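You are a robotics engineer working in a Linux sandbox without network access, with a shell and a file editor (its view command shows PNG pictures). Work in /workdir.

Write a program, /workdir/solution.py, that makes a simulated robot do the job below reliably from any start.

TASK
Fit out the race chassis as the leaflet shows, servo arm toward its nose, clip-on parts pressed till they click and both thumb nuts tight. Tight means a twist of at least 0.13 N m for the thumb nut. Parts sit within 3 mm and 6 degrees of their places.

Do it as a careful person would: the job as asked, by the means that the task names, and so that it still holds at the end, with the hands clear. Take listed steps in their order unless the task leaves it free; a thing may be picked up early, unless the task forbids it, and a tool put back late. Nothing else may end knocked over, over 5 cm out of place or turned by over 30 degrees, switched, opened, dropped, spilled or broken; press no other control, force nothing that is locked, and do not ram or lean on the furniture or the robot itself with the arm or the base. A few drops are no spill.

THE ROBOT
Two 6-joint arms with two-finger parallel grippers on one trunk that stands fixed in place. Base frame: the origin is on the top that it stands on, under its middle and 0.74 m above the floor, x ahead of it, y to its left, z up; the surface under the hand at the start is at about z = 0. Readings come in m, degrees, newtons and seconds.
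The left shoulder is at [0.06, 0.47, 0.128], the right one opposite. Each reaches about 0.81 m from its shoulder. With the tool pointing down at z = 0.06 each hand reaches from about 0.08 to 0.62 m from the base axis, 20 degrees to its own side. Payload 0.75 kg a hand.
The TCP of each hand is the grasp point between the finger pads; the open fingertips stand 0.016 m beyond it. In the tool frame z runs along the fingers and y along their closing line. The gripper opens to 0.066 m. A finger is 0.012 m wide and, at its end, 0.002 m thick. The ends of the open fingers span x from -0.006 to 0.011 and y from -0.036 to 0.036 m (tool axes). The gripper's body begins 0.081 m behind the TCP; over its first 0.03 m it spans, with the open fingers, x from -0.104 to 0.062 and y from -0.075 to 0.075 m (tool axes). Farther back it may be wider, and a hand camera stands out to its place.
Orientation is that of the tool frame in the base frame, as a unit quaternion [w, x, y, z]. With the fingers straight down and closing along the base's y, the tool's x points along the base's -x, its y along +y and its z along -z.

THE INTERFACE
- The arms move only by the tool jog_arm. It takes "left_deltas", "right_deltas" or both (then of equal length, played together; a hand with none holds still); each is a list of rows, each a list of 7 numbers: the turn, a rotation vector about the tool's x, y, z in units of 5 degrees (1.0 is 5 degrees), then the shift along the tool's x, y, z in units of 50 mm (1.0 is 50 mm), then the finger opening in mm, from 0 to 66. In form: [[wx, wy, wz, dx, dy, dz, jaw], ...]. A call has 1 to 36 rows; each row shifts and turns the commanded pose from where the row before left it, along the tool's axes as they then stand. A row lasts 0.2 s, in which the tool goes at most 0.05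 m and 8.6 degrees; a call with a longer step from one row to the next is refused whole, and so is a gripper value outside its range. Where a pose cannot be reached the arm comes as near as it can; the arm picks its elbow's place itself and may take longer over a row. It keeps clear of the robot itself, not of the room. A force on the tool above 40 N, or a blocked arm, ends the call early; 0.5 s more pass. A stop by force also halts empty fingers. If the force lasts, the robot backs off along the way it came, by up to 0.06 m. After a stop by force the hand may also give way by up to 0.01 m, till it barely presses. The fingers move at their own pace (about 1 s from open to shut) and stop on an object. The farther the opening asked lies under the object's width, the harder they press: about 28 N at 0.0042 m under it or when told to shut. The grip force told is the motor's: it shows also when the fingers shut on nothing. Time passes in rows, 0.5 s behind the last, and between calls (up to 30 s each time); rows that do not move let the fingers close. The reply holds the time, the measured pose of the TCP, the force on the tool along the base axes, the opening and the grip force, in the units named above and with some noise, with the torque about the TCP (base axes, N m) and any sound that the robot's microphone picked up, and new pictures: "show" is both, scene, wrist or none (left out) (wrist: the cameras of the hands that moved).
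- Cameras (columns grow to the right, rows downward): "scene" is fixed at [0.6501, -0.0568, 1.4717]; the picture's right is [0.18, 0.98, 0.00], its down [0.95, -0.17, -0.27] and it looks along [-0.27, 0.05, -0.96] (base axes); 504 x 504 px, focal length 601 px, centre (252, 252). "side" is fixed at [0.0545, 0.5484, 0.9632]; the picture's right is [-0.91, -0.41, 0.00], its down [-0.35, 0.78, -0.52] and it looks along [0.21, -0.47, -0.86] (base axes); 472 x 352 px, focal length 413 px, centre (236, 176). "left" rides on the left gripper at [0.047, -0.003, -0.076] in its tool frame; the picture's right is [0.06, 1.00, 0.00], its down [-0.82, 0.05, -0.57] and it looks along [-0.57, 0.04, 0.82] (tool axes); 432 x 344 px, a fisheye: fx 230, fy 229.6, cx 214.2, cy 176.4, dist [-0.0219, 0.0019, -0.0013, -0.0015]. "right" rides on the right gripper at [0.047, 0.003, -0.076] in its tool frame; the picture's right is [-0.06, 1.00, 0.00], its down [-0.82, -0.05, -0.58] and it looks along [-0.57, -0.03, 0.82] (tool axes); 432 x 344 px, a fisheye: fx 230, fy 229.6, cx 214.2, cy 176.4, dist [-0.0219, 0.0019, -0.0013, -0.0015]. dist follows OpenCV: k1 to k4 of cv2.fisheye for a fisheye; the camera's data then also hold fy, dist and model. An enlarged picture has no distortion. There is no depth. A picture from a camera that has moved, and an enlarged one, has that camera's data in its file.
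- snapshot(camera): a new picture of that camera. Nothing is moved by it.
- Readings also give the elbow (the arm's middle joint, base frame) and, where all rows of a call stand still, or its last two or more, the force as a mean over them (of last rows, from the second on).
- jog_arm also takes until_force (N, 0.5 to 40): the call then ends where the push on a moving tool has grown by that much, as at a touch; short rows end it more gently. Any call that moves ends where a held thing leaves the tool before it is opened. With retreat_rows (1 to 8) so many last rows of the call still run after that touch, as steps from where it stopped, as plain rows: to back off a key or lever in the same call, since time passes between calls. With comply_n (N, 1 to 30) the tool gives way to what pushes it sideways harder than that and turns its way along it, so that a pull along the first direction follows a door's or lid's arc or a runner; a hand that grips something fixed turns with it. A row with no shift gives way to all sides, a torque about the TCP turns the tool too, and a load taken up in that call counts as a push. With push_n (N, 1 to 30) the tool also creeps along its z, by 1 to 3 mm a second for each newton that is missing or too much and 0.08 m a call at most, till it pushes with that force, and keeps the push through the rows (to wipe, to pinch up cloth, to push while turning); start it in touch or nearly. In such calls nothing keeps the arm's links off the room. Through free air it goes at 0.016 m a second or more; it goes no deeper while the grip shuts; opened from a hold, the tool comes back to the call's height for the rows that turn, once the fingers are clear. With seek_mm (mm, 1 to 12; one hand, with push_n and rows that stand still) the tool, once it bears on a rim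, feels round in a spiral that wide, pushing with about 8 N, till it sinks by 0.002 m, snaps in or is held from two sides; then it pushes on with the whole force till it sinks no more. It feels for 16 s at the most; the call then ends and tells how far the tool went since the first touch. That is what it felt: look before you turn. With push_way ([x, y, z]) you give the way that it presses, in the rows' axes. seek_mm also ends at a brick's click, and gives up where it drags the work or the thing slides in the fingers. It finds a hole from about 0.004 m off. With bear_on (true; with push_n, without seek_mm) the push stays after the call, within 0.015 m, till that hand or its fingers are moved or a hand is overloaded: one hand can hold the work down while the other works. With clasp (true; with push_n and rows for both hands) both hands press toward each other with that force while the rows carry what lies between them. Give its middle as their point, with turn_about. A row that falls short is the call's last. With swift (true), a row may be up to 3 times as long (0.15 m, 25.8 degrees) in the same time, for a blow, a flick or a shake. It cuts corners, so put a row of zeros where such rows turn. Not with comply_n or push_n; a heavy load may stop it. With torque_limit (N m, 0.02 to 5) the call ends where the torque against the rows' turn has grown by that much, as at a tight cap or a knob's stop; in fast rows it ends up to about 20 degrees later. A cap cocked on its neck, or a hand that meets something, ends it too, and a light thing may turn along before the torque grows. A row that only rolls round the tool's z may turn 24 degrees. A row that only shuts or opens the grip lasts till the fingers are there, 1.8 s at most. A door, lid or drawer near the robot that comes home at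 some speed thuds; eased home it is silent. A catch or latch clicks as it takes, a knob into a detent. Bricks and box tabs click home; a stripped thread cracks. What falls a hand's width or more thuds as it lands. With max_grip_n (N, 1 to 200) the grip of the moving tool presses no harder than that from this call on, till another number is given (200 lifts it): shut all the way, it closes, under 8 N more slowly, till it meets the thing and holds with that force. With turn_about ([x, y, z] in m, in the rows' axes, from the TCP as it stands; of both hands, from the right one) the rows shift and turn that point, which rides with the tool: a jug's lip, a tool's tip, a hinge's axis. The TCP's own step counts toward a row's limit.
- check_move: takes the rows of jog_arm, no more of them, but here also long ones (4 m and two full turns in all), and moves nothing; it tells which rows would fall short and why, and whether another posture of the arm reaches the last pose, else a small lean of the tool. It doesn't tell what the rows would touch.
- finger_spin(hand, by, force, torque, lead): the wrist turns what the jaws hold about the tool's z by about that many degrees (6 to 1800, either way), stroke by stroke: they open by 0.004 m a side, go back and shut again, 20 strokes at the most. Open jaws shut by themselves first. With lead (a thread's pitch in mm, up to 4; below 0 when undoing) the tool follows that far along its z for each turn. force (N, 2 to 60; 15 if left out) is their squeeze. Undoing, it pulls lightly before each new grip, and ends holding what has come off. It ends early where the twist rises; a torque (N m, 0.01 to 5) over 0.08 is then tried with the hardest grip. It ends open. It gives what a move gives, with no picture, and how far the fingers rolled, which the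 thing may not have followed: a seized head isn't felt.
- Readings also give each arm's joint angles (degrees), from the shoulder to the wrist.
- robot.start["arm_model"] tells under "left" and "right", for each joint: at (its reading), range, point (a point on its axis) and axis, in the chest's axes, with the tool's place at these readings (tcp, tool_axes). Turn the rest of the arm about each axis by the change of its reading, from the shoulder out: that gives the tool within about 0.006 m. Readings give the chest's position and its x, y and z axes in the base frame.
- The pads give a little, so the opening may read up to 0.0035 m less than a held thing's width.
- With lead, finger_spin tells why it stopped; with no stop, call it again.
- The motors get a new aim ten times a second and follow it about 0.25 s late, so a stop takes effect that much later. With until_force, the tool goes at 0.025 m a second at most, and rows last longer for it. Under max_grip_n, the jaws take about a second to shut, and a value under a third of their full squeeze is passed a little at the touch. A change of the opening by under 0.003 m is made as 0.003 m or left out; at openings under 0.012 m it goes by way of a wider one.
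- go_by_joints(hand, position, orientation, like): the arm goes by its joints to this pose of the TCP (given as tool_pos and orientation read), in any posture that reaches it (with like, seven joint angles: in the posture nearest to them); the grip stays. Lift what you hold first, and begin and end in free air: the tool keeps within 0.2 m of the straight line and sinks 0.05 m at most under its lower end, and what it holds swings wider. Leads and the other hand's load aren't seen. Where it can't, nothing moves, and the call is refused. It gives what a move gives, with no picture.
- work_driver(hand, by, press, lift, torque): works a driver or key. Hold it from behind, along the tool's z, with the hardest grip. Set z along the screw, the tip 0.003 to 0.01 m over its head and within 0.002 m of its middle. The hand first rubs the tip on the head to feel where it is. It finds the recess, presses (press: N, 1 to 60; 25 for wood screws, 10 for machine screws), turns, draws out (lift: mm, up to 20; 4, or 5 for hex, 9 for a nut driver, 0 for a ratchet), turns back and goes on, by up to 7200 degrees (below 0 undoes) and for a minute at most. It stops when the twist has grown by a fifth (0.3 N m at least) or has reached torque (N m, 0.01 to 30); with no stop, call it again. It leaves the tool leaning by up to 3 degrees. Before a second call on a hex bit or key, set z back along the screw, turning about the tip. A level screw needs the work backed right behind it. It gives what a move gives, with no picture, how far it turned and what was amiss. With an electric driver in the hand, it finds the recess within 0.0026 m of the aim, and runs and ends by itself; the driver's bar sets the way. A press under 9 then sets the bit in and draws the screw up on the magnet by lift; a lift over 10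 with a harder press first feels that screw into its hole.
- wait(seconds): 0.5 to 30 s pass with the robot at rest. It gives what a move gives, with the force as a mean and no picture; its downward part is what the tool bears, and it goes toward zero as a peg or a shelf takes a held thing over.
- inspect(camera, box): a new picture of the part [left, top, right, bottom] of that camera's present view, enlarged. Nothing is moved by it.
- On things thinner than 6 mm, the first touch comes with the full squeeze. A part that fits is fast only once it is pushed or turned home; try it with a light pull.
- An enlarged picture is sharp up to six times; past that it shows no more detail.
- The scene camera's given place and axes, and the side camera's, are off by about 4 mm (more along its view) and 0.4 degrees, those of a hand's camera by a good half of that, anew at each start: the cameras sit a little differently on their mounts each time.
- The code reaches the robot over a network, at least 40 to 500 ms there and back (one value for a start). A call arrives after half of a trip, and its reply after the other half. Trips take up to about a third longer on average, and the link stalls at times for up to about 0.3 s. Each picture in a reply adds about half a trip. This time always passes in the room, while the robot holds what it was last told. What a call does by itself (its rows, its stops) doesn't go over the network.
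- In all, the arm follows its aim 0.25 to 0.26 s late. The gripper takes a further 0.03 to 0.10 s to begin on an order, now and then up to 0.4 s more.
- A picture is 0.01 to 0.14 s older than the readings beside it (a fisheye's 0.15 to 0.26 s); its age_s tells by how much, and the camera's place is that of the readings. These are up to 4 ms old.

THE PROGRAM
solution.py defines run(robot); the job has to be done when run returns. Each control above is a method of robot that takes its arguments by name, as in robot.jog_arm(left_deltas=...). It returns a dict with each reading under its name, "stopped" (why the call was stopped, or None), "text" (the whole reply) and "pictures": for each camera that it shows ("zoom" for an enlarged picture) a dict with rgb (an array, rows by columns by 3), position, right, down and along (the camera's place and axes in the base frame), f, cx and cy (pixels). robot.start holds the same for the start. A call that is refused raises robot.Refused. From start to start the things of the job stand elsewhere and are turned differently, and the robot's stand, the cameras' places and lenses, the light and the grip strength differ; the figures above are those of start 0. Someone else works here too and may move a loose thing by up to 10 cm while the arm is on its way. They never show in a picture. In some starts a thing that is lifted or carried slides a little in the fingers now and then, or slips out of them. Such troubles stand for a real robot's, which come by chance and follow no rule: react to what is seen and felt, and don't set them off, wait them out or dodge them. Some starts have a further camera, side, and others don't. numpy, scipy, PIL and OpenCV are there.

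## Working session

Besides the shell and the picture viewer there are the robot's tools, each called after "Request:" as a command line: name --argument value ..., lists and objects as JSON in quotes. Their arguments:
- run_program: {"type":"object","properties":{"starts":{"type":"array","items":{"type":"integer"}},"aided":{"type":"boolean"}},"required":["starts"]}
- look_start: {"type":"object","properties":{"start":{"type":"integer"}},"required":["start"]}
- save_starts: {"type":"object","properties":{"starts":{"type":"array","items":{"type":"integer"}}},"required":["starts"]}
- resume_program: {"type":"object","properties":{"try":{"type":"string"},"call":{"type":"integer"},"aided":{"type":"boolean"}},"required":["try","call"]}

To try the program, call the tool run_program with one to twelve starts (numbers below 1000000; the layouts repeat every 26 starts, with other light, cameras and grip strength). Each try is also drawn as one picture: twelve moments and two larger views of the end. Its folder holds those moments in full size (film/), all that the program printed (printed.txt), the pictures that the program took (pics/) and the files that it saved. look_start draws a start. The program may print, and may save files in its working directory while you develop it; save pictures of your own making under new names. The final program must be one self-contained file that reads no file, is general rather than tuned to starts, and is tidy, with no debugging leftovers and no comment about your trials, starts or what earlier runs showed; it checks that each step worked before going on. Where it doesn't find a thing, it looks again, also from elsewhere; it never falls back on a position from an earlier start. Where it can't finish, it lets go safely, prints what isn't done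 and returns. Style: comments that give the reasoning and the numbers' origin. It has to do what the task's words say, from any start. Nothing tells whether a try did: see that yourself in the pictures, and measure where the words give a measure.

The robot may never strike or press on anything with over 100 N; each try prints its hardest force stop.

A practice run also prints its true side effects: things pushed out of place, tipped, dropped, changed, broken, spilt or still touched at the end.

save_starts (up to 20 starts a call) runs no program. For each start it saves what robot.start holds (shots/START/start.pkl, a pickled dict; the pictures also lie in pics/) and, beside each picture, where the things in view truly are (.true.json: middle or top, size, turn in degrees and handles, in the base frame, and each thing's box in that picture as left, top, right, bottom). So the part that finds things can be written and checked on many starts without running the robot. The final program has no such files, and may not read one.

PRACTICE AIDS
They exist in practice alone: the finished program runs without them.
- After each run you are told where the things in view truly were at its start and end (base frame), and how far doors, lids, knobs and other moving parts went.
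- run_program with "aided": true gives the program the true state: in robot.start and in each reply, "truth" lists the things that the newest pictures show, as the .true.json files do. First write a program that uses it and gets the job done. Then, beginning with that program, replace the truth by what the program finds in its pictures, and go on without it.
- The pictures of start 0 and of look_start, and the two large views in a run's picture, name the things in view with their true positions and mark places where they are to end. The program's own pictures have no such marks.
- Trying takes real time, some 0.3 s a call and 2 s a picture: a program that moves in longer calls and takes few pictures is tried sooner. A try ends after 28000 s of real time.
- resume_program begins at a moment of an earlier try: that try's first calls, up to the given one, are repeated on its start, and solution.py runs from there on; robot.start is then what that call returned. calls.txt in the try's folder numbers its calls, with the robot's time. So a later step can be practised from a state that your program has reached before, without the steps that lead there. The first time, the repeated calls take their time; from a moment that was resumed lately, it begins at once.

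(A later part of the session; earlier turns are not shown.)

Request:
run_program --starts '[79,89,102,81,82,84,86,87]'

```text
start 79: the program ran to its end; ended at 2579 s after 1153 calls; force stops 0; side effects: none; picture: runs/044_start79/film.png
truly, at the start (base frame, m): steering servo middle [0.234, 0.149, 0.028], turned -90.0 degrees; radio receiver middle [0.423, 0.197, 0.014], turned 147.0 degrees; speed controller middle [0.388, 0.136, 0.017], turned 63.0 degrees; brushless motor middle [0.247, -0.488, 0.024], turned -98.0 degrees; race battery middle [0.232, -0.395, 0.019], turned -28.0 degrees; battery brace middle [0.455, -0.508, 0.014], turned -98.0 degrees; buggy wing middle [0.433, -0.43, 0.02], turned -98.0 degrees; servo arm middle [0.306, 0.17, 0.013], turned 108.0 degrees; receiver cover middle [0.248, 0.282, 0.015], turned 85.0 degrees; cooling fan middle [0.305, 0.261, 0.012], turned 77.0 degrees; heat sink middle [0.307, -0.399, 0.022], turned -112.0 degrees; thumb nut middle [0.485, 0.132, 0.009], turned -94.0 degrees; thumb nut middle [0.349, 0.271, 0.013], turned 179.0 degrees; wing clamp middle [0.436, 0.28, 0.011], turned 131.0 degrees; race chassis middle [0.325, -0.115, 0.052], turned -90.0 degrees; set-up jig middle [0.325, -0.104, 0.007], turned -90.0 degrees
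truly, at the end (base frame, m): steering servo middle [0.325, -0.002, 0.05], turned -90.0 degrees; radio receiver middle [0.296, -0.047, 0.036], turned -90.0 degrees; speed controller middle [0.354, -0.046, 0.039], turned 90.0 degrees; brushless motor middle [0.318, -0.177, 0.046], turned -90.0 degrees; race battery middle [0.324, -0.115, 0.041], turned -90.0 degrees; battery brace middle [0.325, -0.116, 0.06], turned 90.0 degrees; buggy wing middle [0.324, -0.303, 0.101], turned -90.0 degrees; servo arm middle [0.335, 0.006, 0.074], turned -88.0 degrees; receiver cover middle [0.296, -0.047, 0.039], turned -91.0 degrees; cooling fan middle [0.354, -0.046, 0.053], turned -91.0 degrees; heat sink middle [0.325, -0.177, 0.055], turned 90.0 degrees; thumb nut middle [0.265, -0.115, 0.063], turned -177.0 degrees; thumb nut middle [0.385, -0.115, 0.063], turned 174.0 degrees; wing clamp middle [0.325, -0.291, 0.097], turned -90.0 degrees; sensor plug middle [0.235, 0.427, 0.006], turned 90.0 degrees; blue phase plug middle [0.232, 0.471, 0.006], turned 90.0 degrees
nut: it isn't where it was; trying again
nut: there is no way to take it; trying again
nut: there is no way to take it; trying again
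nut: there is no way to take it; trying again
nut: there is no way to take it; trying again
nut: there is no way to take it; trying again
The chassis is fitted out.
cpu 554 calls 1154

start 89: the program ran to its end; ended at 2078 s after 912 calls; force stops 0; side effects: none; picture: runs/044_start89/film.png
truly, at the start (base frame, m): steering servo middle [0.265, 0.273, 0.028], turned -32.0 degrees; radio receiver middle [0.43, 0.413, 0.014], turned -20.0 degrees; speed controller middle [0.407, 0.314, 0.017], turned -6.0 degrees; brushless motor middle [0.283, -0.328, 0.024], turned -89.0 degrees; race battery middle [0.299, -0.245, 0.019], turned -89.0 degrees; battery brace middle [0.48, -0.371, 0.013], turned 63.0 degrees; buggy wing middle [0.461, -0.245, 0.02], turned 90.0 degrees; servo arm middle [0.254, 0.376, 0.013], turned 37.0 degrees; receiver cover middle [0.333, 0.431, 0.016], turned 23.0 degrees; cooling fan middle [0.47, 0.3, 0.012], turned -23.0 degrees; heat sink middle [0.375, -0.327, 0.022], turned -89.0 degrees; thumb nut middle [0.573, 0.311, 0.007], turned 125.0 degrees; thumb nut middle [0.437, 0.372, 0.013], turned 0.0 degrees; wing clamp middle [0.538, 0.397, 0.008], turned 138.0 degrees; race chassis middle [0.375, 0.035, 0.052], turned -90.0 degrees; set-up jig middle [0.375, 0.046, 0.007], turned -90.0 degrees
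truly, at the end (base frame, m): steering servo middle [0.373, 0.15, 0.05], turned -91.0 degrees; radio receiver middle [0.345, 0.106, 0.036], turned -90.0 degrees; speed controller middle [0.403, 0.106, 0.039], turned -90.0 degrees; brushless motor middle [0.367, -0.024, 0.046], turned -90.0 degrees; race battery middle [0.374, 0.038, 0.041], turned -90.0 degrees; battery brace middle [0.374, 0.038, 0.06], turned 90.0 degrees; buggy wing middle [0.375, -0.15, 0.101], turned -90.0 degrees; servo arm middle [0.383, 0.158, 0.074], turned -90.0 degrees; receiver cover middle [0.344, 0.106, 0.039], turned -90.0 degrees; cooling fan middle [0.403, 0.106, 0.053], turned -90.0 degrees; heat sink middle [0.374, -0.024, 0.055], turned 90.0 degrees; thumb nut middle [0.434, 0.038, 0.063], turned 156.0 degrees; thumb nut middle [0.314, 0.038, 0.063], turned -94.0 degrees; wing clamp middle [0.374, -0.138, 0.097], turned 90.0 degrees; sensor plug middle [0.284, 0.535, 0.006], turned 90.0 degrees; sensor plug middle [0.284, 0.577, 0.006], turned 90.0 degrees
The chassis is fitted out.
cpu 184 calls 913

start 102: the program ran to its end; ended at 3253 s after 1333 calls; force stops 0; side effects: none; picture: runs/044_start102/film.png
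truly, at the start (base frame, m): steering servo middle [0.296, 0.261, 0.028], turned 89.0 degrees; radio receiver middle [0.306, 0.326, 0.014], turned -108.0 degrees; speed controller middle [0.426, 0.244, 0.017], turned -91.0 degrees; brushless motor middle [0.284, -0.371, 0.024], turned -90.0 degrees; race battery middle [0.256, -0.291, 0.019], turned 110.0 degrees; battery brace middle [0.413, -0.4, 0.014], turned -162.0 degrees; buggy wing middle [0.461, -0.288, 0.02], turned -90.0 degrees; servo arm middle [0.362, 0.246, 0.013], turned -91.0 degrees; receiver cover middle [0.364, 0.299, 0.017], turned 11.0 degrees; cooling fan middle [0.513, 0.237, 0.012], turned 19.0 degrees; heat sink middle [0.52, -0.41, 0.022], turned 4.0 degrees; thumb nut middle [0.464, 0.303, 0.013], turned -100.0 degrees; thumb nut middle [0.44, 0.378, 0.009], turned 179.0 degrees; wing clamp middle [0.498, 0.336, 0.013], turned -91.0 degrees; race chassis middle [0.375, -0.015, 0.052], turned -90.0 degrees; radio parts board middle [0.397, 0.285, 0.003], turned -91.0 degrees
truly, at the end (base frame, m): steering servo middle [0.192, -0.171, 0.023], turned -128.0 degrees; radio receiver middle [0.343, 0.056, 0.043], turned -89.0 degrees; speed controller middle [0.33, 0.506, 0.014], turned 97.0 degrees; brushless motor middle [0.367, -0.073, 0.048], turned -89.0 degrees; race battery middle [0.373, -0.011, 0.045], turned -89.0 degrees; battery brace middle [0.373, -0.023, 0.064], turned -78.0 degrees; buggy wing middle [0.461, -0.288, 0.02], turned -90.0 degrees; servo arm middle [0.18, -0.151, 0.01], turned -131.0 degrees; receiver cover middle [0.343, 0.056, 0.045], turned -89.0 degrees; cooling fan middle [0.332, 0.507, 0.028], turned 97.0 degrees; heat sink middle [0.374, -0.074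, 0.057], turned -89.0 degrees; thumb nut middle [0.468, -0.098, 0.014], turned -98.0 degrees; thumb nut middle [0.313, -0.013, 0.068], turned -35.0 degrees; wing clamp middle [0.498, 0.336, 0.013], turned -91.0 degrees; sensor plug middle [0.284, 0.485, 0.007], turned 90.0 degrees; sensor plug middle [0.284, 0.527, 0.006], turned 93.0 degrees
nut: it isn't on its stud; trying again
nut: it isn't on its stud; trying again
Traceback (most recent call last):
  File "solution.py", line 2406, in do
    self.fit_part(left[0])
    ~~~~~~~~~~~~~^^^^^^^^^
  File "solution.py", line 2382, in fit_part
    self.move_on(part, failed)
    ~~~~~~~~~~~~^^^^^^^^^^^^^^
  File "solution.py", line 2350, in move_on
    self.look_for(part)
    ~~~~~~~~~~~~~^^^^^^
  File "solution.py", line 1900, in look_for
    self.look_for(part)
    ~~~~~~~~~~~~~^^^^^^
  File "solution.py", line 1902, in look_for
    raise GivenUp(f"the {part.name} can't be found")
<run_path>.GivenUp: the nut can't be found
Not done: the nut can't be found; not fitted: nut, wing, clamp
cpu 457 calls 1334

start 81: the program ran to its end; ended at 1917 s after 921 calls; force stops 0; side effects: none; picture: runs/044_start81/film.png
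truly, at the start (base frame, m): steering servo middle [0.273, 0.127, 0.028], turned -48.0 degrees; radio receiver middle [0.272, 0.25, 0.014], turned -136.0 degrees; speed controller middle [0.468, 0.161, 0.017], turned -176.0 degrees; brushless motor middle [0.236, -0.491, 0.022], turned -83.0 degrees; race battery middle [0.303, -0.388, 0.019], turned -90.0 degrees; battery brace middle [0.496, -0.51, 0.014], turned 145.0 degrees; buggy wing middle [0.461, -0.388, 0.02], turned -90.0 degrees; servo arm middle [0.329, 0.135, 0.013], turned -131.0 degrees; receiver cover middle [0.341, 0.287, 0.015], turned -149.0 degrees; cooling fan middle [0.388, 0.219, 0.012], turned -65.0 degrees; heat sink middle [0.41, -0.517, 0.019], turned -112.0 degrees; thumb nut middle [0.5, 0.11, 0.009], turned -61.0 degrees; thumb nut middle [0.531, 0.161, 0.008], turned -132.0 degrees; wing clamp middle [0.51, 0.248, 0.013], turned 0.0 degrees; race chassis middle [0.375, -0.115, 0.052], turned -90.0 degrees; radio parts board middle [0.387, 0.196, 0.003], turned -90.0 degrees
truly, at the end (base frame, m): steering servo middle [0.374, -0.002, 0.05], turned -90.0 degrees; radio receiver middle [0.346, -0.046, 0.036], turned -90.0 degrees; speed controller middle [0.403, -0.046, 0.039], turned 90.0 degrees; brushless motor middle [0.367, -0.176, 0.046], turned -90.0 degrees; race battery middle [0.374, -0.114, 0.041], turned -90.0 degrees; battery brace middle [0.374, -0.114, 0.06], turned -90.0 degrees; buggy wing middle [0.374, -0.303, 0.101], turned -90.0 degrees; servo arm middle [0.384, 0.006, 0.074], turned -91.0 degrees; receiver cover middle [0.345, -0.046, 0.039], turned 89.0 degrees; cooling fan middle [0.403, -0.046, 0.053], turned -180.0 degrees; heat sink middle [0.374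, -0.176, 0.055], turned 90.0 degrees; thumb nut middle [0.314, -0.114, 0.063], turned -31.0 degrees; thumb nut middle [0.434, -0.114, 0.063], turned -177.0 degrees; wing clamp middle [0.374, -0.29, 0.097], turned 90.0 degrees; blue phase plug middle [0.282, 0.471, 0.006], turned 90.0 degrees; sensor plug middle [0.285, 0.427, 0.006], turned 90.0 degrees
The chassis is fitted out.
cpu 154 calls 922

start 82: the program ran to its end; ended at 1768 s after 864 calls; force stops 0; side effects: none; picture: runs/044_start82/film.png
truly, at the start (base frame, m): steering servo middle [0.235, 0.271, 0.028], turned -174.0 degrees; radio receiver middle [0.205, 0.348, 0.014], turned 35.0 degrees; speed controller middle [0.351, 0.284, 0.017], turned 154.0 degrees; brushless motor middle [0.235, -0.371, 0.024], turned -90.0 degrees; race battery middle [0.213, -0.273, 0.019], turned -180.0 degrees; battery brace middle [0.443, -0.362, 0.014], turned -90.0 degrees; buggy wing middle [0.411, -0.288, 0.02], turned -90.0 degrees; servo arm middle [0.413, 0.255, 0.013], turned -78.0 degrees; receiver cover middle [0.274, 0.36, 0.017], turned -137.0 degrees; cooling fan middle [0.365, 0.372, 0.012], turned -44.0 degrees; heat sink middle [0.478, -0.418, 0.019], turned -128.0 degrees; thumb nut middle [0.469, 0.266, 0.013], turned -167.0 degrees; thumb nut middle [0.425, 0.316, 0.013], turned -85.0 degrees; wing clamp middle [0.427, 0.368, 0.013], turned -85.0 degrees; race chassis middle [0.325, -0.015, 0.052], turned -90.0 degrees; set-up jig middle [0.325, -0.004, 0.007], turned -90.0 degrees
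truly, at the end (base frame, m): steering servo middle [0.325, 0.099, 0.05], turned -90.0 degrees; radio receiver middle [0.296, 0.055, 0.036], turned -90.0 degrees; speed controller middle [0.354, 0.055, 0.039], turned 89.0 degrees; brushless motor middle [0.318, -0.075, 0.046], turned -90.0 degrees; race battery middle [0.324, -0.014, 0.041], turned -90.0 degrees; battery brace middle [0.324, -0.013, 0.06], turned -90.0 degrees; buggy wing middle [0.323, -0.202, 0.101], turned -90.0 degrees; servo arm middle [0.335, 0.107, 0.074], turned -90.0 degrees; receiver cover middle [0.296, 0.055, 0.039], turned 89.0 degrees; cooling fan middle [0.354, 0.055, 0.053], turned 179.0 degrees; heat sink middle [0.324, -0.076, 0.055], turned -90.0 degrees; thumb nut middle [0.265, -0.013, 0.063], turned -74.0 degrees; thumb nut middle [0.385, -0.014, 0.063], turned 9.0 degrees; wing clamp middle [0.324, -0.189, 0.097], turned 90.0 degrees; sensor plug middle [0.234, 0.485, 0.006], turned 90.0 degrees; sensor plug middle [0.234, 0.527, 0.006], turned 90.0 degrees
The chassis is fitted out.
cpu 144 calls 865

start 84: the program ran to its end; ended at 1911 s after 931 calls; force stops 0; side effects: none; picture: runs/044_start84/film.png
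truly, at the start (base frame, m): steering servo middle [0.213, 0.21, 0.028], turned -100.0 degrees; radio receiver middle [0.445, 0.199, 0.014], turned -174.0 degrees; speed controller middle [0.365, 0.322, 0.015], turned 157.0 degrees; brushless motor middle [0.317, -0.476, 0.024], turned 157.0 degrees; race battery middle [0.215, -0.367, 0.019], turned 114.0 degrees; battery brace middle [0.521, -0.45, 0.013], turned -83.0 degrees; buggy wing middle [0.411, -0.388, 0.02], turned -90.0 degrees; servo arm middle [0.295, 0.209, 0.013], turned 128.0 degrees; receiver cover middle [0.207, 0.279, 0.017], turned -95.0 degrees; cooling fan middle [0.325, 0.255, 0.012], turned -81.0 degrees; heat sink middle [0.482, -0.511, 0.022], turned -149.0 degrees; thumb nut middle [0.346, 0.197, 0.013], turned -90.0 degrees; thumb nut middle [0.356, 0.141, 0.009], turned -119.0 degrees; wing clamp middle [0.431, 0.273, 0.013], turned -100.0 degrees; race chassis middle [0.325, -0.115, 0.052], turned -90.0 degrees; radio parts board middle [0.323, 0.236, 0.003], turned -100.0 degrees
truly, at the end (base frame, m): steering servo middle [0.325, -0.003, 0.05], turned -90.0 degrees; radio receiver middle [0.295, -0.047, 0.036], turned -90.0 degrees; speed controller middle [0.354, -0.047, 0.039], turned -90.0 degrees; brushless motor middle [0.318, -0.177, 0.046], turned -90.0 degrees; race battery middle [0.324, -0.115, 0.041], turned -90.0 degrees; battery brace middle [0.324, -0.116, 0.06], turned 90.0 degrees; buggy wing middle [0.324, -0.303, 0.101], turned -90.0 degrees; servo arm middle [0.335, 0.005, 0.074], turned -90.0 degrees; receiver cover middle [0.295, -0.047, 0.039], turned -90.0 degrees; cooling fan middle [0.354, -0.047, 0.053], turned 180.0 degrees; heat sink middle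 [0.324, -0.177, 0.055], turned -90.0 degrees; thumb nut middle [0.384, -0.115, 0.063], turned -73.0 degrees; thumb nut middle [0.264, -0.115, 0.063], turned -66.0 degrees; wing clamp middle [0.324, -0.291, 0.097], turned 90.0 degrees; blue phase plug middle [0.232, 0.471, 0.006], turned 90.0 degrees; sensor plug middle [0.234, 0.427, 0.006], turned 90.0 degrees
The chassis is fitted out.
cpu 144 calls 932

start 86: the program ran to its end; ended at 2441 s after 1072 calls; force stops 0; side effects: none; picture: runs/044_start86/film.png
truly, at the start (base frame, m): steering servo middle [0.297, 0.199, 0.028], turned -167.0 degrees; radio receiver middle [0.285, 0.261, 0.014], turned 0.0 degrees; speed controller middle [0.267, 0.327, 0.017], turned 175.0 degrees; brushless motor middle [0.244, -0.627, 0.018], turned -97.0 degrees; race battery middle [0.486, -0.341, 0.019], turned -107.0 degrees; battery brace middle [0.353, -0.317, 0.014], turned 76.0 degrees; buggy wing middle [0.522, -0.466, 0.02], turned 92.0 degrees; servo arm middle [0.487, 0.195, 0.013], turned 66.0 degrees; receiver cover middle [0.423, 0.239, 0.017], turned -117.0 degrees; cooling fan middle [0.342, 0.298, 0.012], turned 161.0 degrees; heat sink middle [0.401, -0.469, 0.022], turned -138.0 degrees; thumb nut middle [0.525, 0.332, 0.009], turned -37.0 degrees; thumb nut middle [0.493, 0.299, 0.013], turned -2.0 degrees; wing clamp middle [0.341, 0.2, 0.013], turned -157.0 degrees; race chassis middle [0.375, -0.065, 0.052], turned -90.0 degrees; set-up jig middle [0.375, -0.054, 0.007], turned -90.0 degrees
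truly, at the end (base frame, m): steering servo middle [0.375, 0.048, 0.05], turned -90.0 degrees; radio receiver middle [0.346, 0.004, 0.036], turned -90.0 degrees; speed controller middle [0.404, 0.004, 0.039], turned -90.0 degrees; brushless motor middle [0.368, -0.126, 0.046], turned 90.0 degrees; race battery middle [0.374, -0.065, 0.041], turned -90.0 degrees; battery brace middle [0.376, -0.064, 0.06], turned 90.0 degrees; buggy wing middle [0.375, -0.253, 0.101], turned -90.0 degrees; servo arm middle [0.385, 0.056, 0.074], turned -90.0 degrees; receiver cover middle [0.346, 0.004, 0.039], turned 90.0 degrees; cooling fan middle [0.404, 0.004, 0.053], turned 180.0 degrees; heat sink middle [0.375, -0.126, 0.055], turned 90.0 degrees; thumb nut middle [0.315, -0.064, 0.063], turned -145.0 degrees; thumb nut middle [0.435, -0.064, 0.063], turned 78.0 degrees; wing clamp middle [0.375, -0.24, 0.097], turned -90.0 degrees; sensor plug middle [0.285, 0.435, 0.006], turned 90.0 degrees; sensor plug middle [0.285, 0.477, 0.006], turned 90.0 degrees
wing: it doesn't go onto its seat; trying again
The chassis is fitted out.
cpu 229 calls 1073

start 87: the program ran to its end; ended at 1772 s after 946 calls; force stops 0; side effects: none; picture: runs/044_start87/film.png
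truly, at the start (base frame, m): steering servo middle [0.248, 0.34, 0.026], turned 60.0 degrees; radio receiver middle [0.312, 0.176, 0.014], turned -117.0 degrees; speed controller middle [0.443, 0.203, 0.017], turned -170.0 degrees; brushless motor middle [0.241, -0.384, 0.023], turned 78.0 degrees; race battery middle [0.303, -0.338, 0.019], turned -90.0 degrees; battery brace middle [0.525, -0.432, 0.014], turned 59.0 degrees; buggy wing middle [0.461, -0.338, 0.02], turned -90.0 degrees; servo arm middle [0.342, 0.274, 0.013], turned 56.0 degrees; receiver cover middle [0.342, 0.329, 0.017], turned -4.0 degrees; cooling fan middle [0.405, 0.288, 0.012], turned -88.0 degrees; heat sink middle [0.382, -0.468, 0.019], turned 58.0 degrees; thumb nut middle [0.527, 0.221, 0.009], turned -93.0 degrees; thumb nut middle [0.35, 0.227, 0.013], turned 84.0 degrees; wing clamp middle [0.48, 0.311, 0.013], turned -88.0 degrees; race chassis middle [0.375, -0.065, 0.052], turned -90.0 degrees; set-up jig middle [0.375, -0.054, 0.007], turned -90.0 degrees
truly, at the end (base frame, m): steering servo middle [0.375, 0.048, 0.05], turned -90.0 degrees; radio receiver middle [0.346, 0.004, 0.036], turned -90.0 degrees; speed controller middle [0.404, 0.004, 0.039], turned 90.0 degrees; brushless motor middle [0.369, -0.126, 0.046], turned -90.0 degrees; race battery middle [0.376, -0.063, 0.041], turned -90.0 degrees; battery brace middle [0.375, -0.065, 0.06], turned 90.0 degrees; buggy wing middle [0.375, -0.252, 0.101], turned -90.0 degrees; servo arm middle [0.385, 0.056, 0.074], turned -90.0 degrees; receiver cover middle [0.346, 0.004, 0.039], turned -90.0 degrees; cooling fan middle [0.404, 0.004, 0.053], turned 0.0 degrees; heat sink middle [0.375, -0.126, 0.055],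 turned -89.0 degrees; thumb nut middle [0.315, -0.064, 0.063], turned 131.0 degrees; thumb nut middle [0.435, -0.064, 0.063], turned 167.0 degrees; wing clamp middle [0.375, -0.24, 0.097], turned -90.0 degrees; sensor plug middle [0.285, 0.435, 0.006], turned 90.0 degrees; sensor plug middle [0.285, 0.477, 0.006], turned 90.0 degrees
The chassis is fitted out.
cpu 140 calls 947
```

View /workdir/runs/044_start102/film.png

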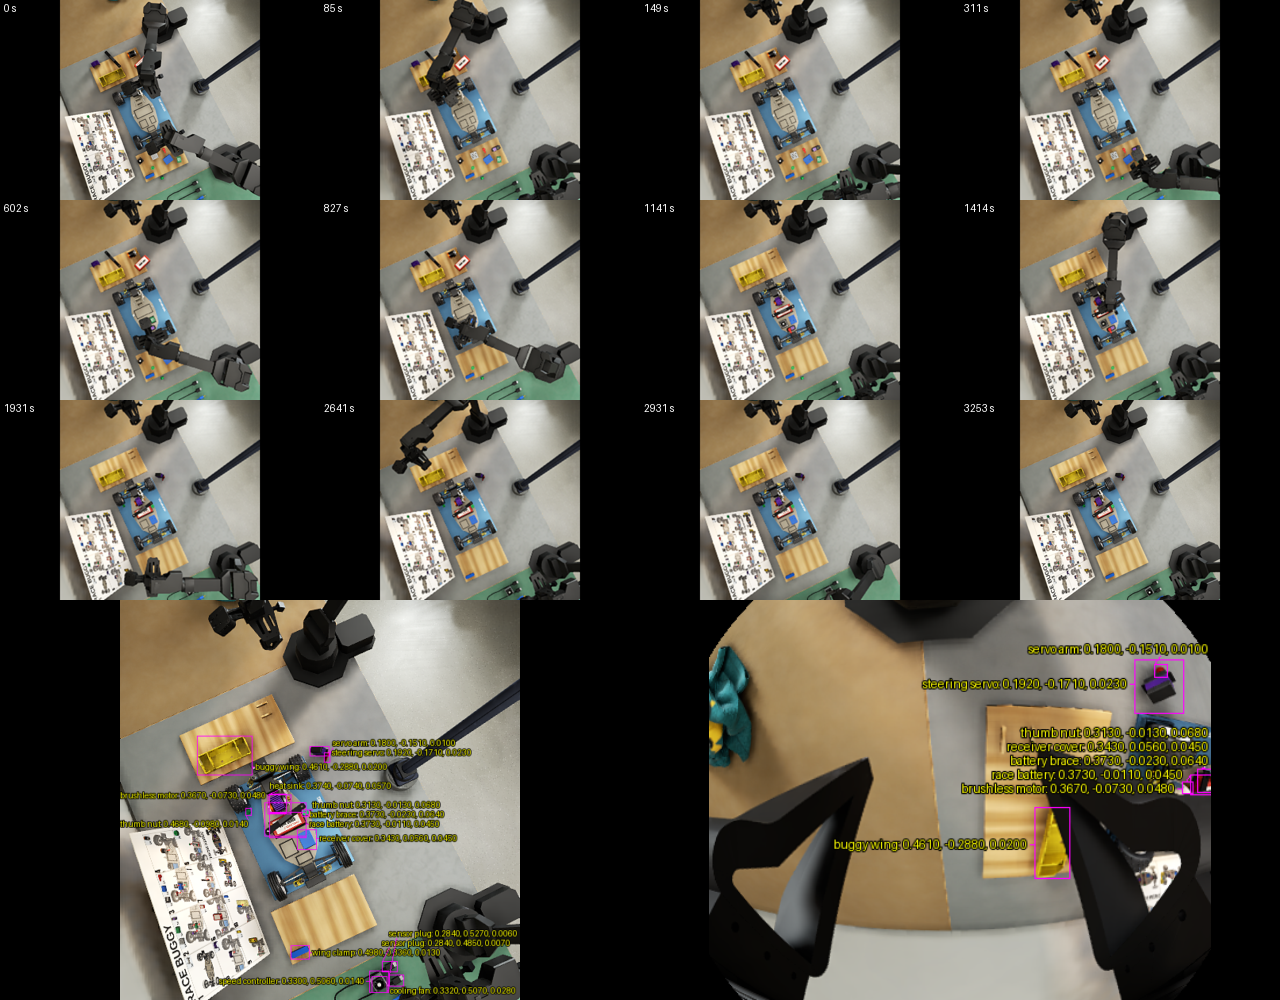

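```bash
cd /workdir; head -150 runs/044_start102/notes.txt | cut -c1-170
```

```text
[5] overview left 0.63 [369.53  -2.34  15.2 ]
[7] cal left 0.59
[9] cal left 0.74
[11] cal left 0.68
[13] cal left 0.7
[15] cal left 0.69
[17] cal left 0.56
[19] cal left 0.66
[21] cal left 0.67
[24] overview right 0.64 [378.15  -2.62  39.06]
[26] cal right 0.65
[28] cal right 0.77
[30] cal right 0.68
[32] cal right 0.7
[34] cal right 0.66
[36] cal right 0.61
[38] cal right 0.64
[40] cal right 0.66
[42] board 0.76 1 [-0.21  0.18 -0.77 17.65  4.26 -1.24]
[45] board 0.85 0 [  0.24  -0.09  -2.2   15.17 -16.04  -0.64]
[62] spot red [ 255.44 -293.76   15.  ] 4557 True 0.05
[66] identify ['battery'] battery 0.83 [ 252.98 -292.77   17.24] 0.36
[66]    colour 0.43 0.35
[66]    way 0.83 False 0.35 -161.12
[66] spot purple [ 519.11 -415.25   15.  ] 1747 True 0.15
[72] identify ['heat sink'] heat sink 0.74 [ 515.46 -415.32   20.78] 0.07
[72]    colour 0.96 0.8
[72]    way 0.74 False 0.07 92.8
[72] spot blue [502.47 331.12  15.  ] 881 True 0.25
[79] identify ['clamp', 'cover'] clamp 0.88 [503.52 330.27  11.07] 0.4
[79]    colour 0.92 0.8
[79]    way 0.88 False 0.4 177.75
[79] spot blue [370.94 294.62  15.  ] 2110 True 0.0
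[83] identify ['cover'] cover 0.84 [368.22 294.88  16.41] 0.59
[83]    colour 0.95 0.9
[83]    way 0.84 False 0.59 100.08
[83] spot red [365.06 240.88  15.  ] 391 True 0.03
[87] identify ['servo arm'] servo arm 0.75 [365.64 241.69  11.54] 0.99
[87]    colour 0.93 0.9
[87]    way 0.75 False 0.99 -1.8
[87] spot green [312.46 323.85  15.  ] 852 True 0.04
[91] identify ['receiver'] receiver 0.83 [311.68 323.05  13.07] 0.32
[91]    colour 0.87 0.8
[91]    way 0.83 False 0.3 -18.13
[91] spot green [444.46 371.92  15.  ] 287 True 0.04
[95] identify ['nut'] nut 0.59 [445.67 372.75   8.14] 89.85
[95]    colour 0.99 0.9
[95]    way 0.59 False 89.86 126.62
[95] spot green [468.74 298.77  15.  ] 278 True 0.08
[99] identify ['nut'] nut 0.55 [469.   297.86  11.57] 0.75
[99]    colour 0.93 0.9
[99]    way 0.55 False 0.73 11.39
[99] spot grey [433.73 240.37  15.  ] 2260 True 0.32
[104] identify ['speed controller', 'servo', 'motor', 'fan', 'brace'] speed controller 0.78 [430.03 239.55  15.48] 0.89
[104]    colour 0.33 0.3
[104]    way 0.78 False 0.91 178.11
[104] spot grey [305.34 257.24  15.  ] 1887 True 0.38
[108] identify ['servo', 'fan', 'motor', 'brace'] servo 0.71 [300.5  258.14  26.59] 0.69
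[108]    colour 0.76 0.7
[108]    way 0.71 False 0.69 178.36
[108] spot grey [515.87 232.83  15.  ] 1548 True 0.44
[116] identify ['fan', 'motor'] fan 0.86 [517.6  230.8    9.97] 0.13
[116]    colour 0.92 0.9
[116]    way 0.86 False 0.14 18.24
[116] spot yellow [ 474.04 -293.95   15.  ] 6153 True 0.57
[123] identify ['wing'] wing 0.73 [ 457.47 -292.69   20.55] 0.6
[123]    colour 0.68 0.5
[123]    way 0.73 False 0.62 -0.7
[123] spot grey [ 286.72 -377.43   15.  ] 3176 True 0.36
[129] identify ['motor', 'brace'] motor 0.72 [ 280.93 -373.3    21.85] 7.01
[129]    colour 0.68 0.6
[129]    way 0.73 False 5.68 -0.87
[129] spot grey [ 408.86 -406.4    15.  ] 3311 True 0.49
[133] identify ['brace'] brace 0.79 [ 408.36 -404.25   11.64] 3.39
[133]    colour 0.96 0.9
[133]    way 0.79 False 3.44 107.37
[137] plan speed controller left seat 0.38 lean 0.0 pad [ 0.  0. 12.] w 40.0 ground -1.63 tilts 0.91 0.03
[141] hover 0.73 [-0.66  2.85 -0.32  0.36 -0.45 -0.33]
[146] at grasp [-0.19 -0.09 -0.35  0.96 -1.04  1.02]
[148] width 38.9 40.0 32.9
[150] in hand 0.71 [-0.11 -0.88  0.02  0.39 -0.32 -0.08]  38.9
[154] in hand 0.69 [-0.08  0.16 -0.01  0.05  0.01 -0.05]  38.9
[155] chassis 0.74 512 [-0.21  0.09  0.07  0.68 -0.05 -0.17]
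[161] over seat [-0.04 -0.06 -0.02  0.37  0.03 11.55]
[162] in hand 0.71 [-0.01 -0.1   0.02 -0.02 -0.01 -0.01]  38.9
[163] chassis 0.74 511 [-0.14  0.08 -0.03 -0.09 -0.29 -0.22]
[166] over seat [ 0.01 -0.01 -0.08  0.15 -0.01  8.24]
[167] pressed 2 [-0.   -0.18 -0.14 -0.12  0.11 -0.41] [-5.   5.2  5.7] []
[168] pressed 7 [-0.01 -0.19 -0.14 -0.13  0.11 -0.51] [ 6.9 -7.1 17. ] []
[170] in hand 0.73 [ 0.18 -0.78  0.15  0.12 -0.02 -0.03]  38.9
[171] chassis 0.72 499 [ 0.17  0.05 -0.01 -0.28  0.14 -0.03]
[171] seated 0.03 -0.35 1.14
[175] chassis 0.73 584 [0.02 0.   0.04 0.13 0.32 0.01]
[176] on seat 0.75
[176] sits 0.14 -0.61 0.87
[180] plan receiver left seat 0.68 lean 0.0 pad [ 0.   0.  11.5] w 24.0 ground -1.01 tilts 0.3 0.27
[183] hover 0.82 [ 0.9  -0.64 -0.32 -0.69 -0.3  -0.72]
[188] at grasp [-0.04  0.13 -0.41 -1.15  0.64 -0.18]
[190] width 22.8 24.0 33.3
[192] in hand 0.81 [-0.28  0.2   0.38 -0.3  -0.36 -0.14]  22.8
[196] in hand 0.82 [ 0.3  -1.18 -0.17  0.26 -0.08 -0.45]  22.8
[197] chassis 0.65 597 [ 0.15 -0.12 -0.09 -0.57 -0.79  0.1 ]
[199] over seat [ 0.19 -0.01  0.02  0.3   0.17 11.26]
[200] in hand 0.81 [-0.23  0.5  -0.02 -0.01  0.    0.04]  22.8
[201] chassis 0.61 626 [ 0.13 -0.08 -0.02 -0.35  0.18 -0.05]
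[202] over seat [ 0.03  0.09 -0.29 -0.25 -0.28  8.74]
[203] pressed 2 [-0.01 -0.06 -0.39 -0.14  0.29 -0.23] [ 5.1 -6.2 11.5] []
[204] pressed 7 [ 0.06 -0.21 -0.48 -0.07  0.29 -0.28] [ 6.2 -7.9 15. ] []
[206] in hand 0.74 [ 0.27  1.35 -0.01 -0.01  0.02  0.08]  22.8
[207] chassis 0.61 616 [-0.08 -0.09 -0.03  0.02 -0.02  0.03]
[207] seated 0.34 -0.39 1.56
[211] chassis 0.65 665 [-0.03  0.06 -0.02 -0.02  0.02  0.07]
[212] on seat 0.85
[212] sits 0.9 -0.36 1.96
[216] plan servo left seat 0.4 lean 0.0 pad [ 0.  0. 27.] w 20.0 ground -1.69 tilts 0.69 0.03
[219] hover 0.73 [-0.39  0.64 -0.15  0.51  0.39 -0.75]
[223] at grasp [ 0.09  0.06 -0.17 -0.2   0.36 -0.24]
[225] width 19.1 20.0 32.8
[227] in hand 0.66 [-0.06  0.85  0.13  0.45 -0.3  -0.2 ]  19.1
[232] in hand 0.48 [ 0.26 -0.63 -0.76 -0.17 -0.04 -0.08]  19.1
[233] chassis 0.52 282 [-0.04  0.04  0.08 -0.19  0.75  0.15]
[236] over seat [-0.05 -0.01 -0.04 -0.42  0.27 16.8 ]
[237] in hand 0.45 [ 0.7   0.04  0.11  0.14 -0.21 -0.19]  19.1
[238] chassis 0.54 264 [-0.01 -0.01 -0.02 -0.6   0.51 -0.42]
[241] over seat [ 0.18  0.04 -0.33 -0.05  0.05 13.1 ]
[242] pressed 2 [-0.01  0.12 -0.1   0.08  0.37 -0.8 ] [-1.3  2.3  3.1] []
[243] pressed 7 [ 0.01 -0.02 -0.09  0.18  0.36 -1.15] [ 7.  -8.2 14.5] []
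[245] in hand 0.42 [-1.31 -0.32  0.33 -0.64  0.49  0.8 ]  19.1
[246] chassis 0.53 244 [-0.04  0.   -0.08  0.29 -0.15 -0.19]
[246] seated 0.86 -1.64 1.32
[250] chassis 0.61 296 [-0.08 -0.    0.16 -0.03 -0.3  -0.19]
[251] on seat 0.48
[255] chassis 0.68 772 [ 0.37  0.02  0.16  0.54 -0.49  0.85]
[256] on seat 0.7
[256] sits 1.12 -1.13 1.07
[260] plan fan left seat 0.7 lean 5.0 pad [0.  0.  9.5] w 30.0 ground -1.48 tilts 4.91 4.81
[264] hover 0.82 [-0.14 -0.42 -0.09 -1.25  0.32  0.22]
[267] at grasp [-0.12  0.09 -0.07 -0.21 -0.36  0.12]
[269] width 28.7 30.0 32.9
[271] in hand 0.79 [ 0.07 -0.14 -0.14 -0.39 -0.34  0.2 ]  28.7
[276] in hand 0.6 [-0.13 -0.36  0.05  0.    0.06  0.06]  28.7
[277] chassis 0.74 501 [-0.39 -0.04 -0.15  0.77  0.88  0.35]
[280] over seat [-0.07 -0.11 -0.28 -0.34  0.18  8.63]
[281] in hand 0.56 [-0.01  0.2  -0.    0.03  0.   -0.04]  28.7
[282] chassis 0.75 486 [-0.17  0.01 -0.01 -0.54  0.47 -0.59]
[283] over seat [0.18 0.06 0.12 0.02 0.33 3.62]
[284] pressed 2 [-0.03 -0.01  0.11  0.32 -0.07  1.14] [ 2.2 -3.2 10.1] []
[285] pressed 6 [-0.22 -0.2  -0.15  0.46 -0.13  0.99] [ 7.  -7.9 15.4] []
[286] pressed 10 [-0.11 -0.26 -0.13  0.4   0.09  0.9 ] [ 4.2 -5.1 17.1] []
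[287] pressed 13 [ 0.04 -0.26 -0.12  0.01  0.44 -0.1 ] [  8.6 -10.4  19.5] ['snap']
```

```bash
cd /workdir; grep -n "plan brace" runs/044_start102/notes.txt; awk '/plan brace/{f=1} f' runs/044_start102/notes.txt | head -110 | cut -c1-170
```

```text
260:[514] plan brace right seat 0.38 lean 10.0 pad [0.  0.  9.5] w 13.5 ground -2.3 tilts 10.39 10.2
[514] plan brace right seat 0.38 lean 10.0 pad [0.  0.  9.5] w 13.5 ground -2.3 tilts 10.39 10.2
[517] hover 0.8 [-0.48  2.95  0.01 -0.36  0.47  0.44]
[522] at grasp [-0.04 -0.03  0.22  0.2  -0.06  0.17]
[524] width 12.9 13.5 32.5
[526] in hand 0.74 [-1.18  0.06 -0.36  0.03  0.19 -0.14]  12.9
[530] in hand 0.78 [ 0.29  0.08 -0.07 -0.1   0.01 -0.01]  12.9
[531] chassis 0.71 274 [-0.02 -0.06 -0.1  -0.14  0.45  0.84]
[536] over seat [ 0.17 -0.07  0.02 -0.09  0.37 21.14]
[537] in hand 0.78 [-0.08  0.04 -0.11 -0.01 -0.   -0.02]  12.9
[538] chassis 0.73 267 [-0.23 -0.12 -0.08 -0.09 -0.2  -0.65]
[542] over seat [ 0.    0.02 -0.06  0.1   0.41 16.95]
[543] pressed 2 [ 0.02  0.12  0.11 -0.31  0.41 -0.64] [ 5.8 10.  13.2] []
[544] pressed 7 [ 0.07  0.13  0.11 -0.41  0.53 -0.65] [ 1.5 -1.4  9.5] []
[546] in hand 0.8 [ 0.04 -0.27 -0.24 -0.15 -0.03  0.02]  12.9
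[547] chassis 0.69 275 [-0.02 -0.08 -0.04 -0.19  0.29 -0.04]
[547] seated 0.38 -0.56 0.67
[551] chassis 0.74 286 [ 0.06 -0.04  0.12  0.35 -0.16  0.31]
[552] on seat 0.81
[552] sits 0.52 -0.75 2.95
[557] plan nut left stage 20 8.04 lean -55.0 pad [0. 0. 7.] w 18.6 ground -1.31 tilts 34.86 35.0
[561] hover 0.61 [-0.12  0.45 -0.21  0.31  0.49 -0.82]
[564] at grasp [-0.06  0.21  0.12 -0.44 -0.16  0.53]
[566] width 17.5 18.6 32.6
[568] in hand 0.6 [ 0.35  0.29  0.35  0.   -0.32  0.12]  17.5
[573] in hand 0.31 [-0.43 -0.37 -0.05 -0.17  0.07  0.24]  17.5
[575] set down [-0.17 -0.07 -0.37  0.07  0.08 -0.69]
[578] plan nut right seat 0.0 lean 0.0 pad [0. 0. 7.] w 18.6 ground 0.0 tilts 0.0 0.5
[587] identify ['nut'] nut 0.59 [153.29   1.95   6.91] 0.54
[587]    colour 0.99 0.9
[587]    way 0.59 False 0.54 5.66
[587] plan nut right seat 0.0 lean 0.0 pad [0. 0. 7.] w 18.6 ground 0.35 tilts 0.54 0.5
[591] hover 0.54 [-0.25 -0.06  0.41  0.16  0.09  0.14]
[594] at grasp [-0.09  0.03 -0.09  0.11  0.24  0.04]
[596] width 17.5 18.6 32.9
[598] in hand 0.57 [ 0.06  0.43 -0.59 -0.1   0.26  0.48]  17.5
[602] in hand 0.55 [ 0.04  0.27 -0.07  0.   -0.05  0.08]  17.5
[603] chassis 0.64 241 [-0.16  0.16  0.18 -0.32  0.83  0.53]
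[604] over seat [-0.08  0.03 -0.18 -0.16 -0.33 16.82]
[605] in hand 0.54 [-0.04  0.01 -0.11  0.03  0.01 -0.04]  17.5
[606] chassis 0.66 246 [-0.11  0.14 -0.04 -0.03  0.06  0.27]
[607] over seat [-0.18 -0.    0.22 -0.29 -0.29 12.61]
[608] pressed 2 [-0.05 -0.04  0.16  0.79 -0.37  4.89] [ 5.2  8.2 12.7] []
[610] in hand 0.53 [-0.2  -0.89 -0.9   0.01  0.02 -0.17]  17.5
[611] chassis 0.65 242 [-0.03  0.07  0.   -0.22  0.19  0.03]
[611] seated 1.2 5.11 1.0
[619] chassis 0.64 226 [ 0.18  0.15 -0.29  0.4  -1.11  0.03]
[620] nut 0.61 [ 0.17 -0.03  1.82  0.4   0.11  6.  ]
[627] stroke None [ 0.07  0.39 -0.21] 17.5 0.0
[631] nut 0.58 [ 0.13  0.01  6.86 -0.12 -0.24  4.05]
[635] stroke None [ 1.   -1.29 -0.47] 17.8 0.05
[639] nut 0.54 [ 0.19 -0.04 10.51 -0.24 -0.48  3.73]
[643] stroke None [ 0.12 -0.33 -0.69] 17.5 0.06
[647] nut 0.56 [ 0.17 -0.06 -6.96  0.3  -0.22  3.13]
[651] stroke None [ 0.11  0.02 -0.51] 17.5 0.01
[655] nut 0.53 [ 0.19 -0.02 17.28 -0.13  0.16  2.53]
[662] stroke None [ 0.08 -0.42 -0.48] 17.8 0.02
[666] nut 0.56 [ 0.15 -0.04 -1.77 -0.36  0.07  1.74]
[670] stroke None [ 0.93 -0.14 -0.4 ] 17.5 0.04
[674] nut 0.56 [ 0.11 -0.05  5.16 -0.14 -0.17  0.83]
[681] stroke None [ 0.76 -0.82 -0.39] 17.8 0.0
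[685] nut 0.55 [ 0.11 -0.04  6.95 -0.02 -0.2   0.59]
[692] stroke 186.98 [ 1.52  0.56 -0.14] 17.5 -0.14
[696] nut 0.51 [ 0.13 -0.01 12.66  0.19 -0.32  0.39]
[700] stroke 8.27 [-0.11  0.15  0.01] 17.5 -0.18
[709] plan nut left seat 2.21 lean -20.0 pad [0. 0. 9.] w 18.6 ground -1.02 tilts 19.41 20.12
[714] hover 0.54 [-0.2   0.63 -0.12 -0.84  0.1  -0.08]
[720] at grasp [-0.06  0.1  -0.05 -0.16  0.03 -0.76]
[722] width 17.8 18.6 33.4
[724] in hand 0.49 [ 0.25 -0.1   0.54  0.27 -0.39  0.47]  17.8
[728] in hand 0.5 [-0.14 -0.04 -0.24  0.13 -0.    0.06]  17.8
[729] chassis 0.58 231 [ 0.2   0.08  0.49  1.14  0.34 -0.84]
[735] over seat [ 0.25  0.05 -0.17  0.11 -0.11 16.02]
[736] in hand 0.49 [ 0.01  0.04  0.04  0.01  0.   -0.02]  17.8
[737] chassis 0.58 222 [ 0.14  0.05  0.06  0.17  0.14 -0.33]
[741] over seat [ 0.16 -0.02 -0.04  0.03  0.35 13.2 ]
[742] pressed 2 [-0.16  0.31 -0.05 -0.09 -1.02  6.45] [ 3.8 -4.1  6.7] []
[744] in hand 0.44 [ 0.72  5.82  2.87  0.13  0.08 -0.3 ]  17.5
[745] chassis 0.57 236 [ 0.07 -0.03  0.01  0.08 -0.31  0.08]
[745] seated 0.6 6.39 5.9
[754] chassis 0.68 171 [ 0.03 -0.   -0.02 -0.89  0.69  0.31]
[755] nut 0.6 [ 0.02 -0.13  3.9  -0.43  0.04  6.35]
[765] stroke None [-1.2   1.12 14.79] 17.5 0.02
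[769] nut 0.23 [ 0.   -0.03  4.   -7.37  1.81  7.77]
nut: it isn't on its stud; trying again
[776] chassis 0.64 176 [ 0.11 -0.08  0.97 -0.4   9.63  2.33]
[784] identify ['nut'] nut 0.62 [428.76 -17.    75.01] 43.99
[784]    colour 0.98 0.9
[784]    way 0.62 False 44.05 -44.64
[784] plan nut right seat 2.06 lean 20.0 pad [0. 0. 9.] w 18.6 ground 65.2 tilts 24.14 20.06
[788] hover 0.54 [-0.21  0.02 -0.07 -0.08  0.22  0.27]
[793] at grasp [-0.01  0.31  0.17 -1.17  0.63 -1.36]
[795] width 17.5 18.6 33.1
[797] in hand 0.56 [ 2.2   2.19 -4.42  0.1   0.22  0.66]  17.5
[802] in hand 0.54 [-0.07  0.52  0.16  0.    0.02 -0.12]  17.5
[803] chassis 0.59 64 [-0.02  0.03  0.02 -1.12 -1.7   0.31]
[805] over seat [-0.16  0.13 -0.09 -0.16 -0.39 17.79]
[806] in hand 0.49 [ 0.19  0.1   0.03  0.04  0.01 -0.06]  17.5
[807] chassis 0.68 66 [ 0.04 -0.01 -0.85 -1.05 -0.57  0.25]
[810] over seat [-0.06  0.04  0.14 -0.04 -0.17 14.14]
[811] pressed 2 [ 0.96 -0.69 -0.08  1.82  1.59 13.06] [ 1.3  1.6 12.1] []
[813] in hand 0.55 [-0.73 -4.23 -1.03 -0.28 -0.01 -0.35]  17.5
[814] chassis 0.64 58 [ 0.01 -0.01  0.08 -0.11 -0.82  0.14]
[814] seated 2.81 13.45 3.38
[816] in hand 0.53 [ 0.37 -0.13  0.02 -0.07 -0.04  0.08]  17.5
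[817] chassis 0.77 55 [ 0.01 -0.01 -0.05  0.02  0.4  -0.12]
[821] over seat [ 0.08  0.   -0.07  0.8   0.09 17.49]
[822] in hand 0.57 [ 0.15  0.12 -0.39  0.09  0.   -0.12]  17.5
[823] chassis 0.71 96 [ 0.05 -0.03  0.99  1.73 -0.34  0.72]
[825] over seat [-0.17  0.03  0.12  1.13  0.18 13.49]
[826] pressed 2 [ 0.59 -0.44 -0.01  2.57  2.14 11.75] [ 5.8  8.  13.3] []
```

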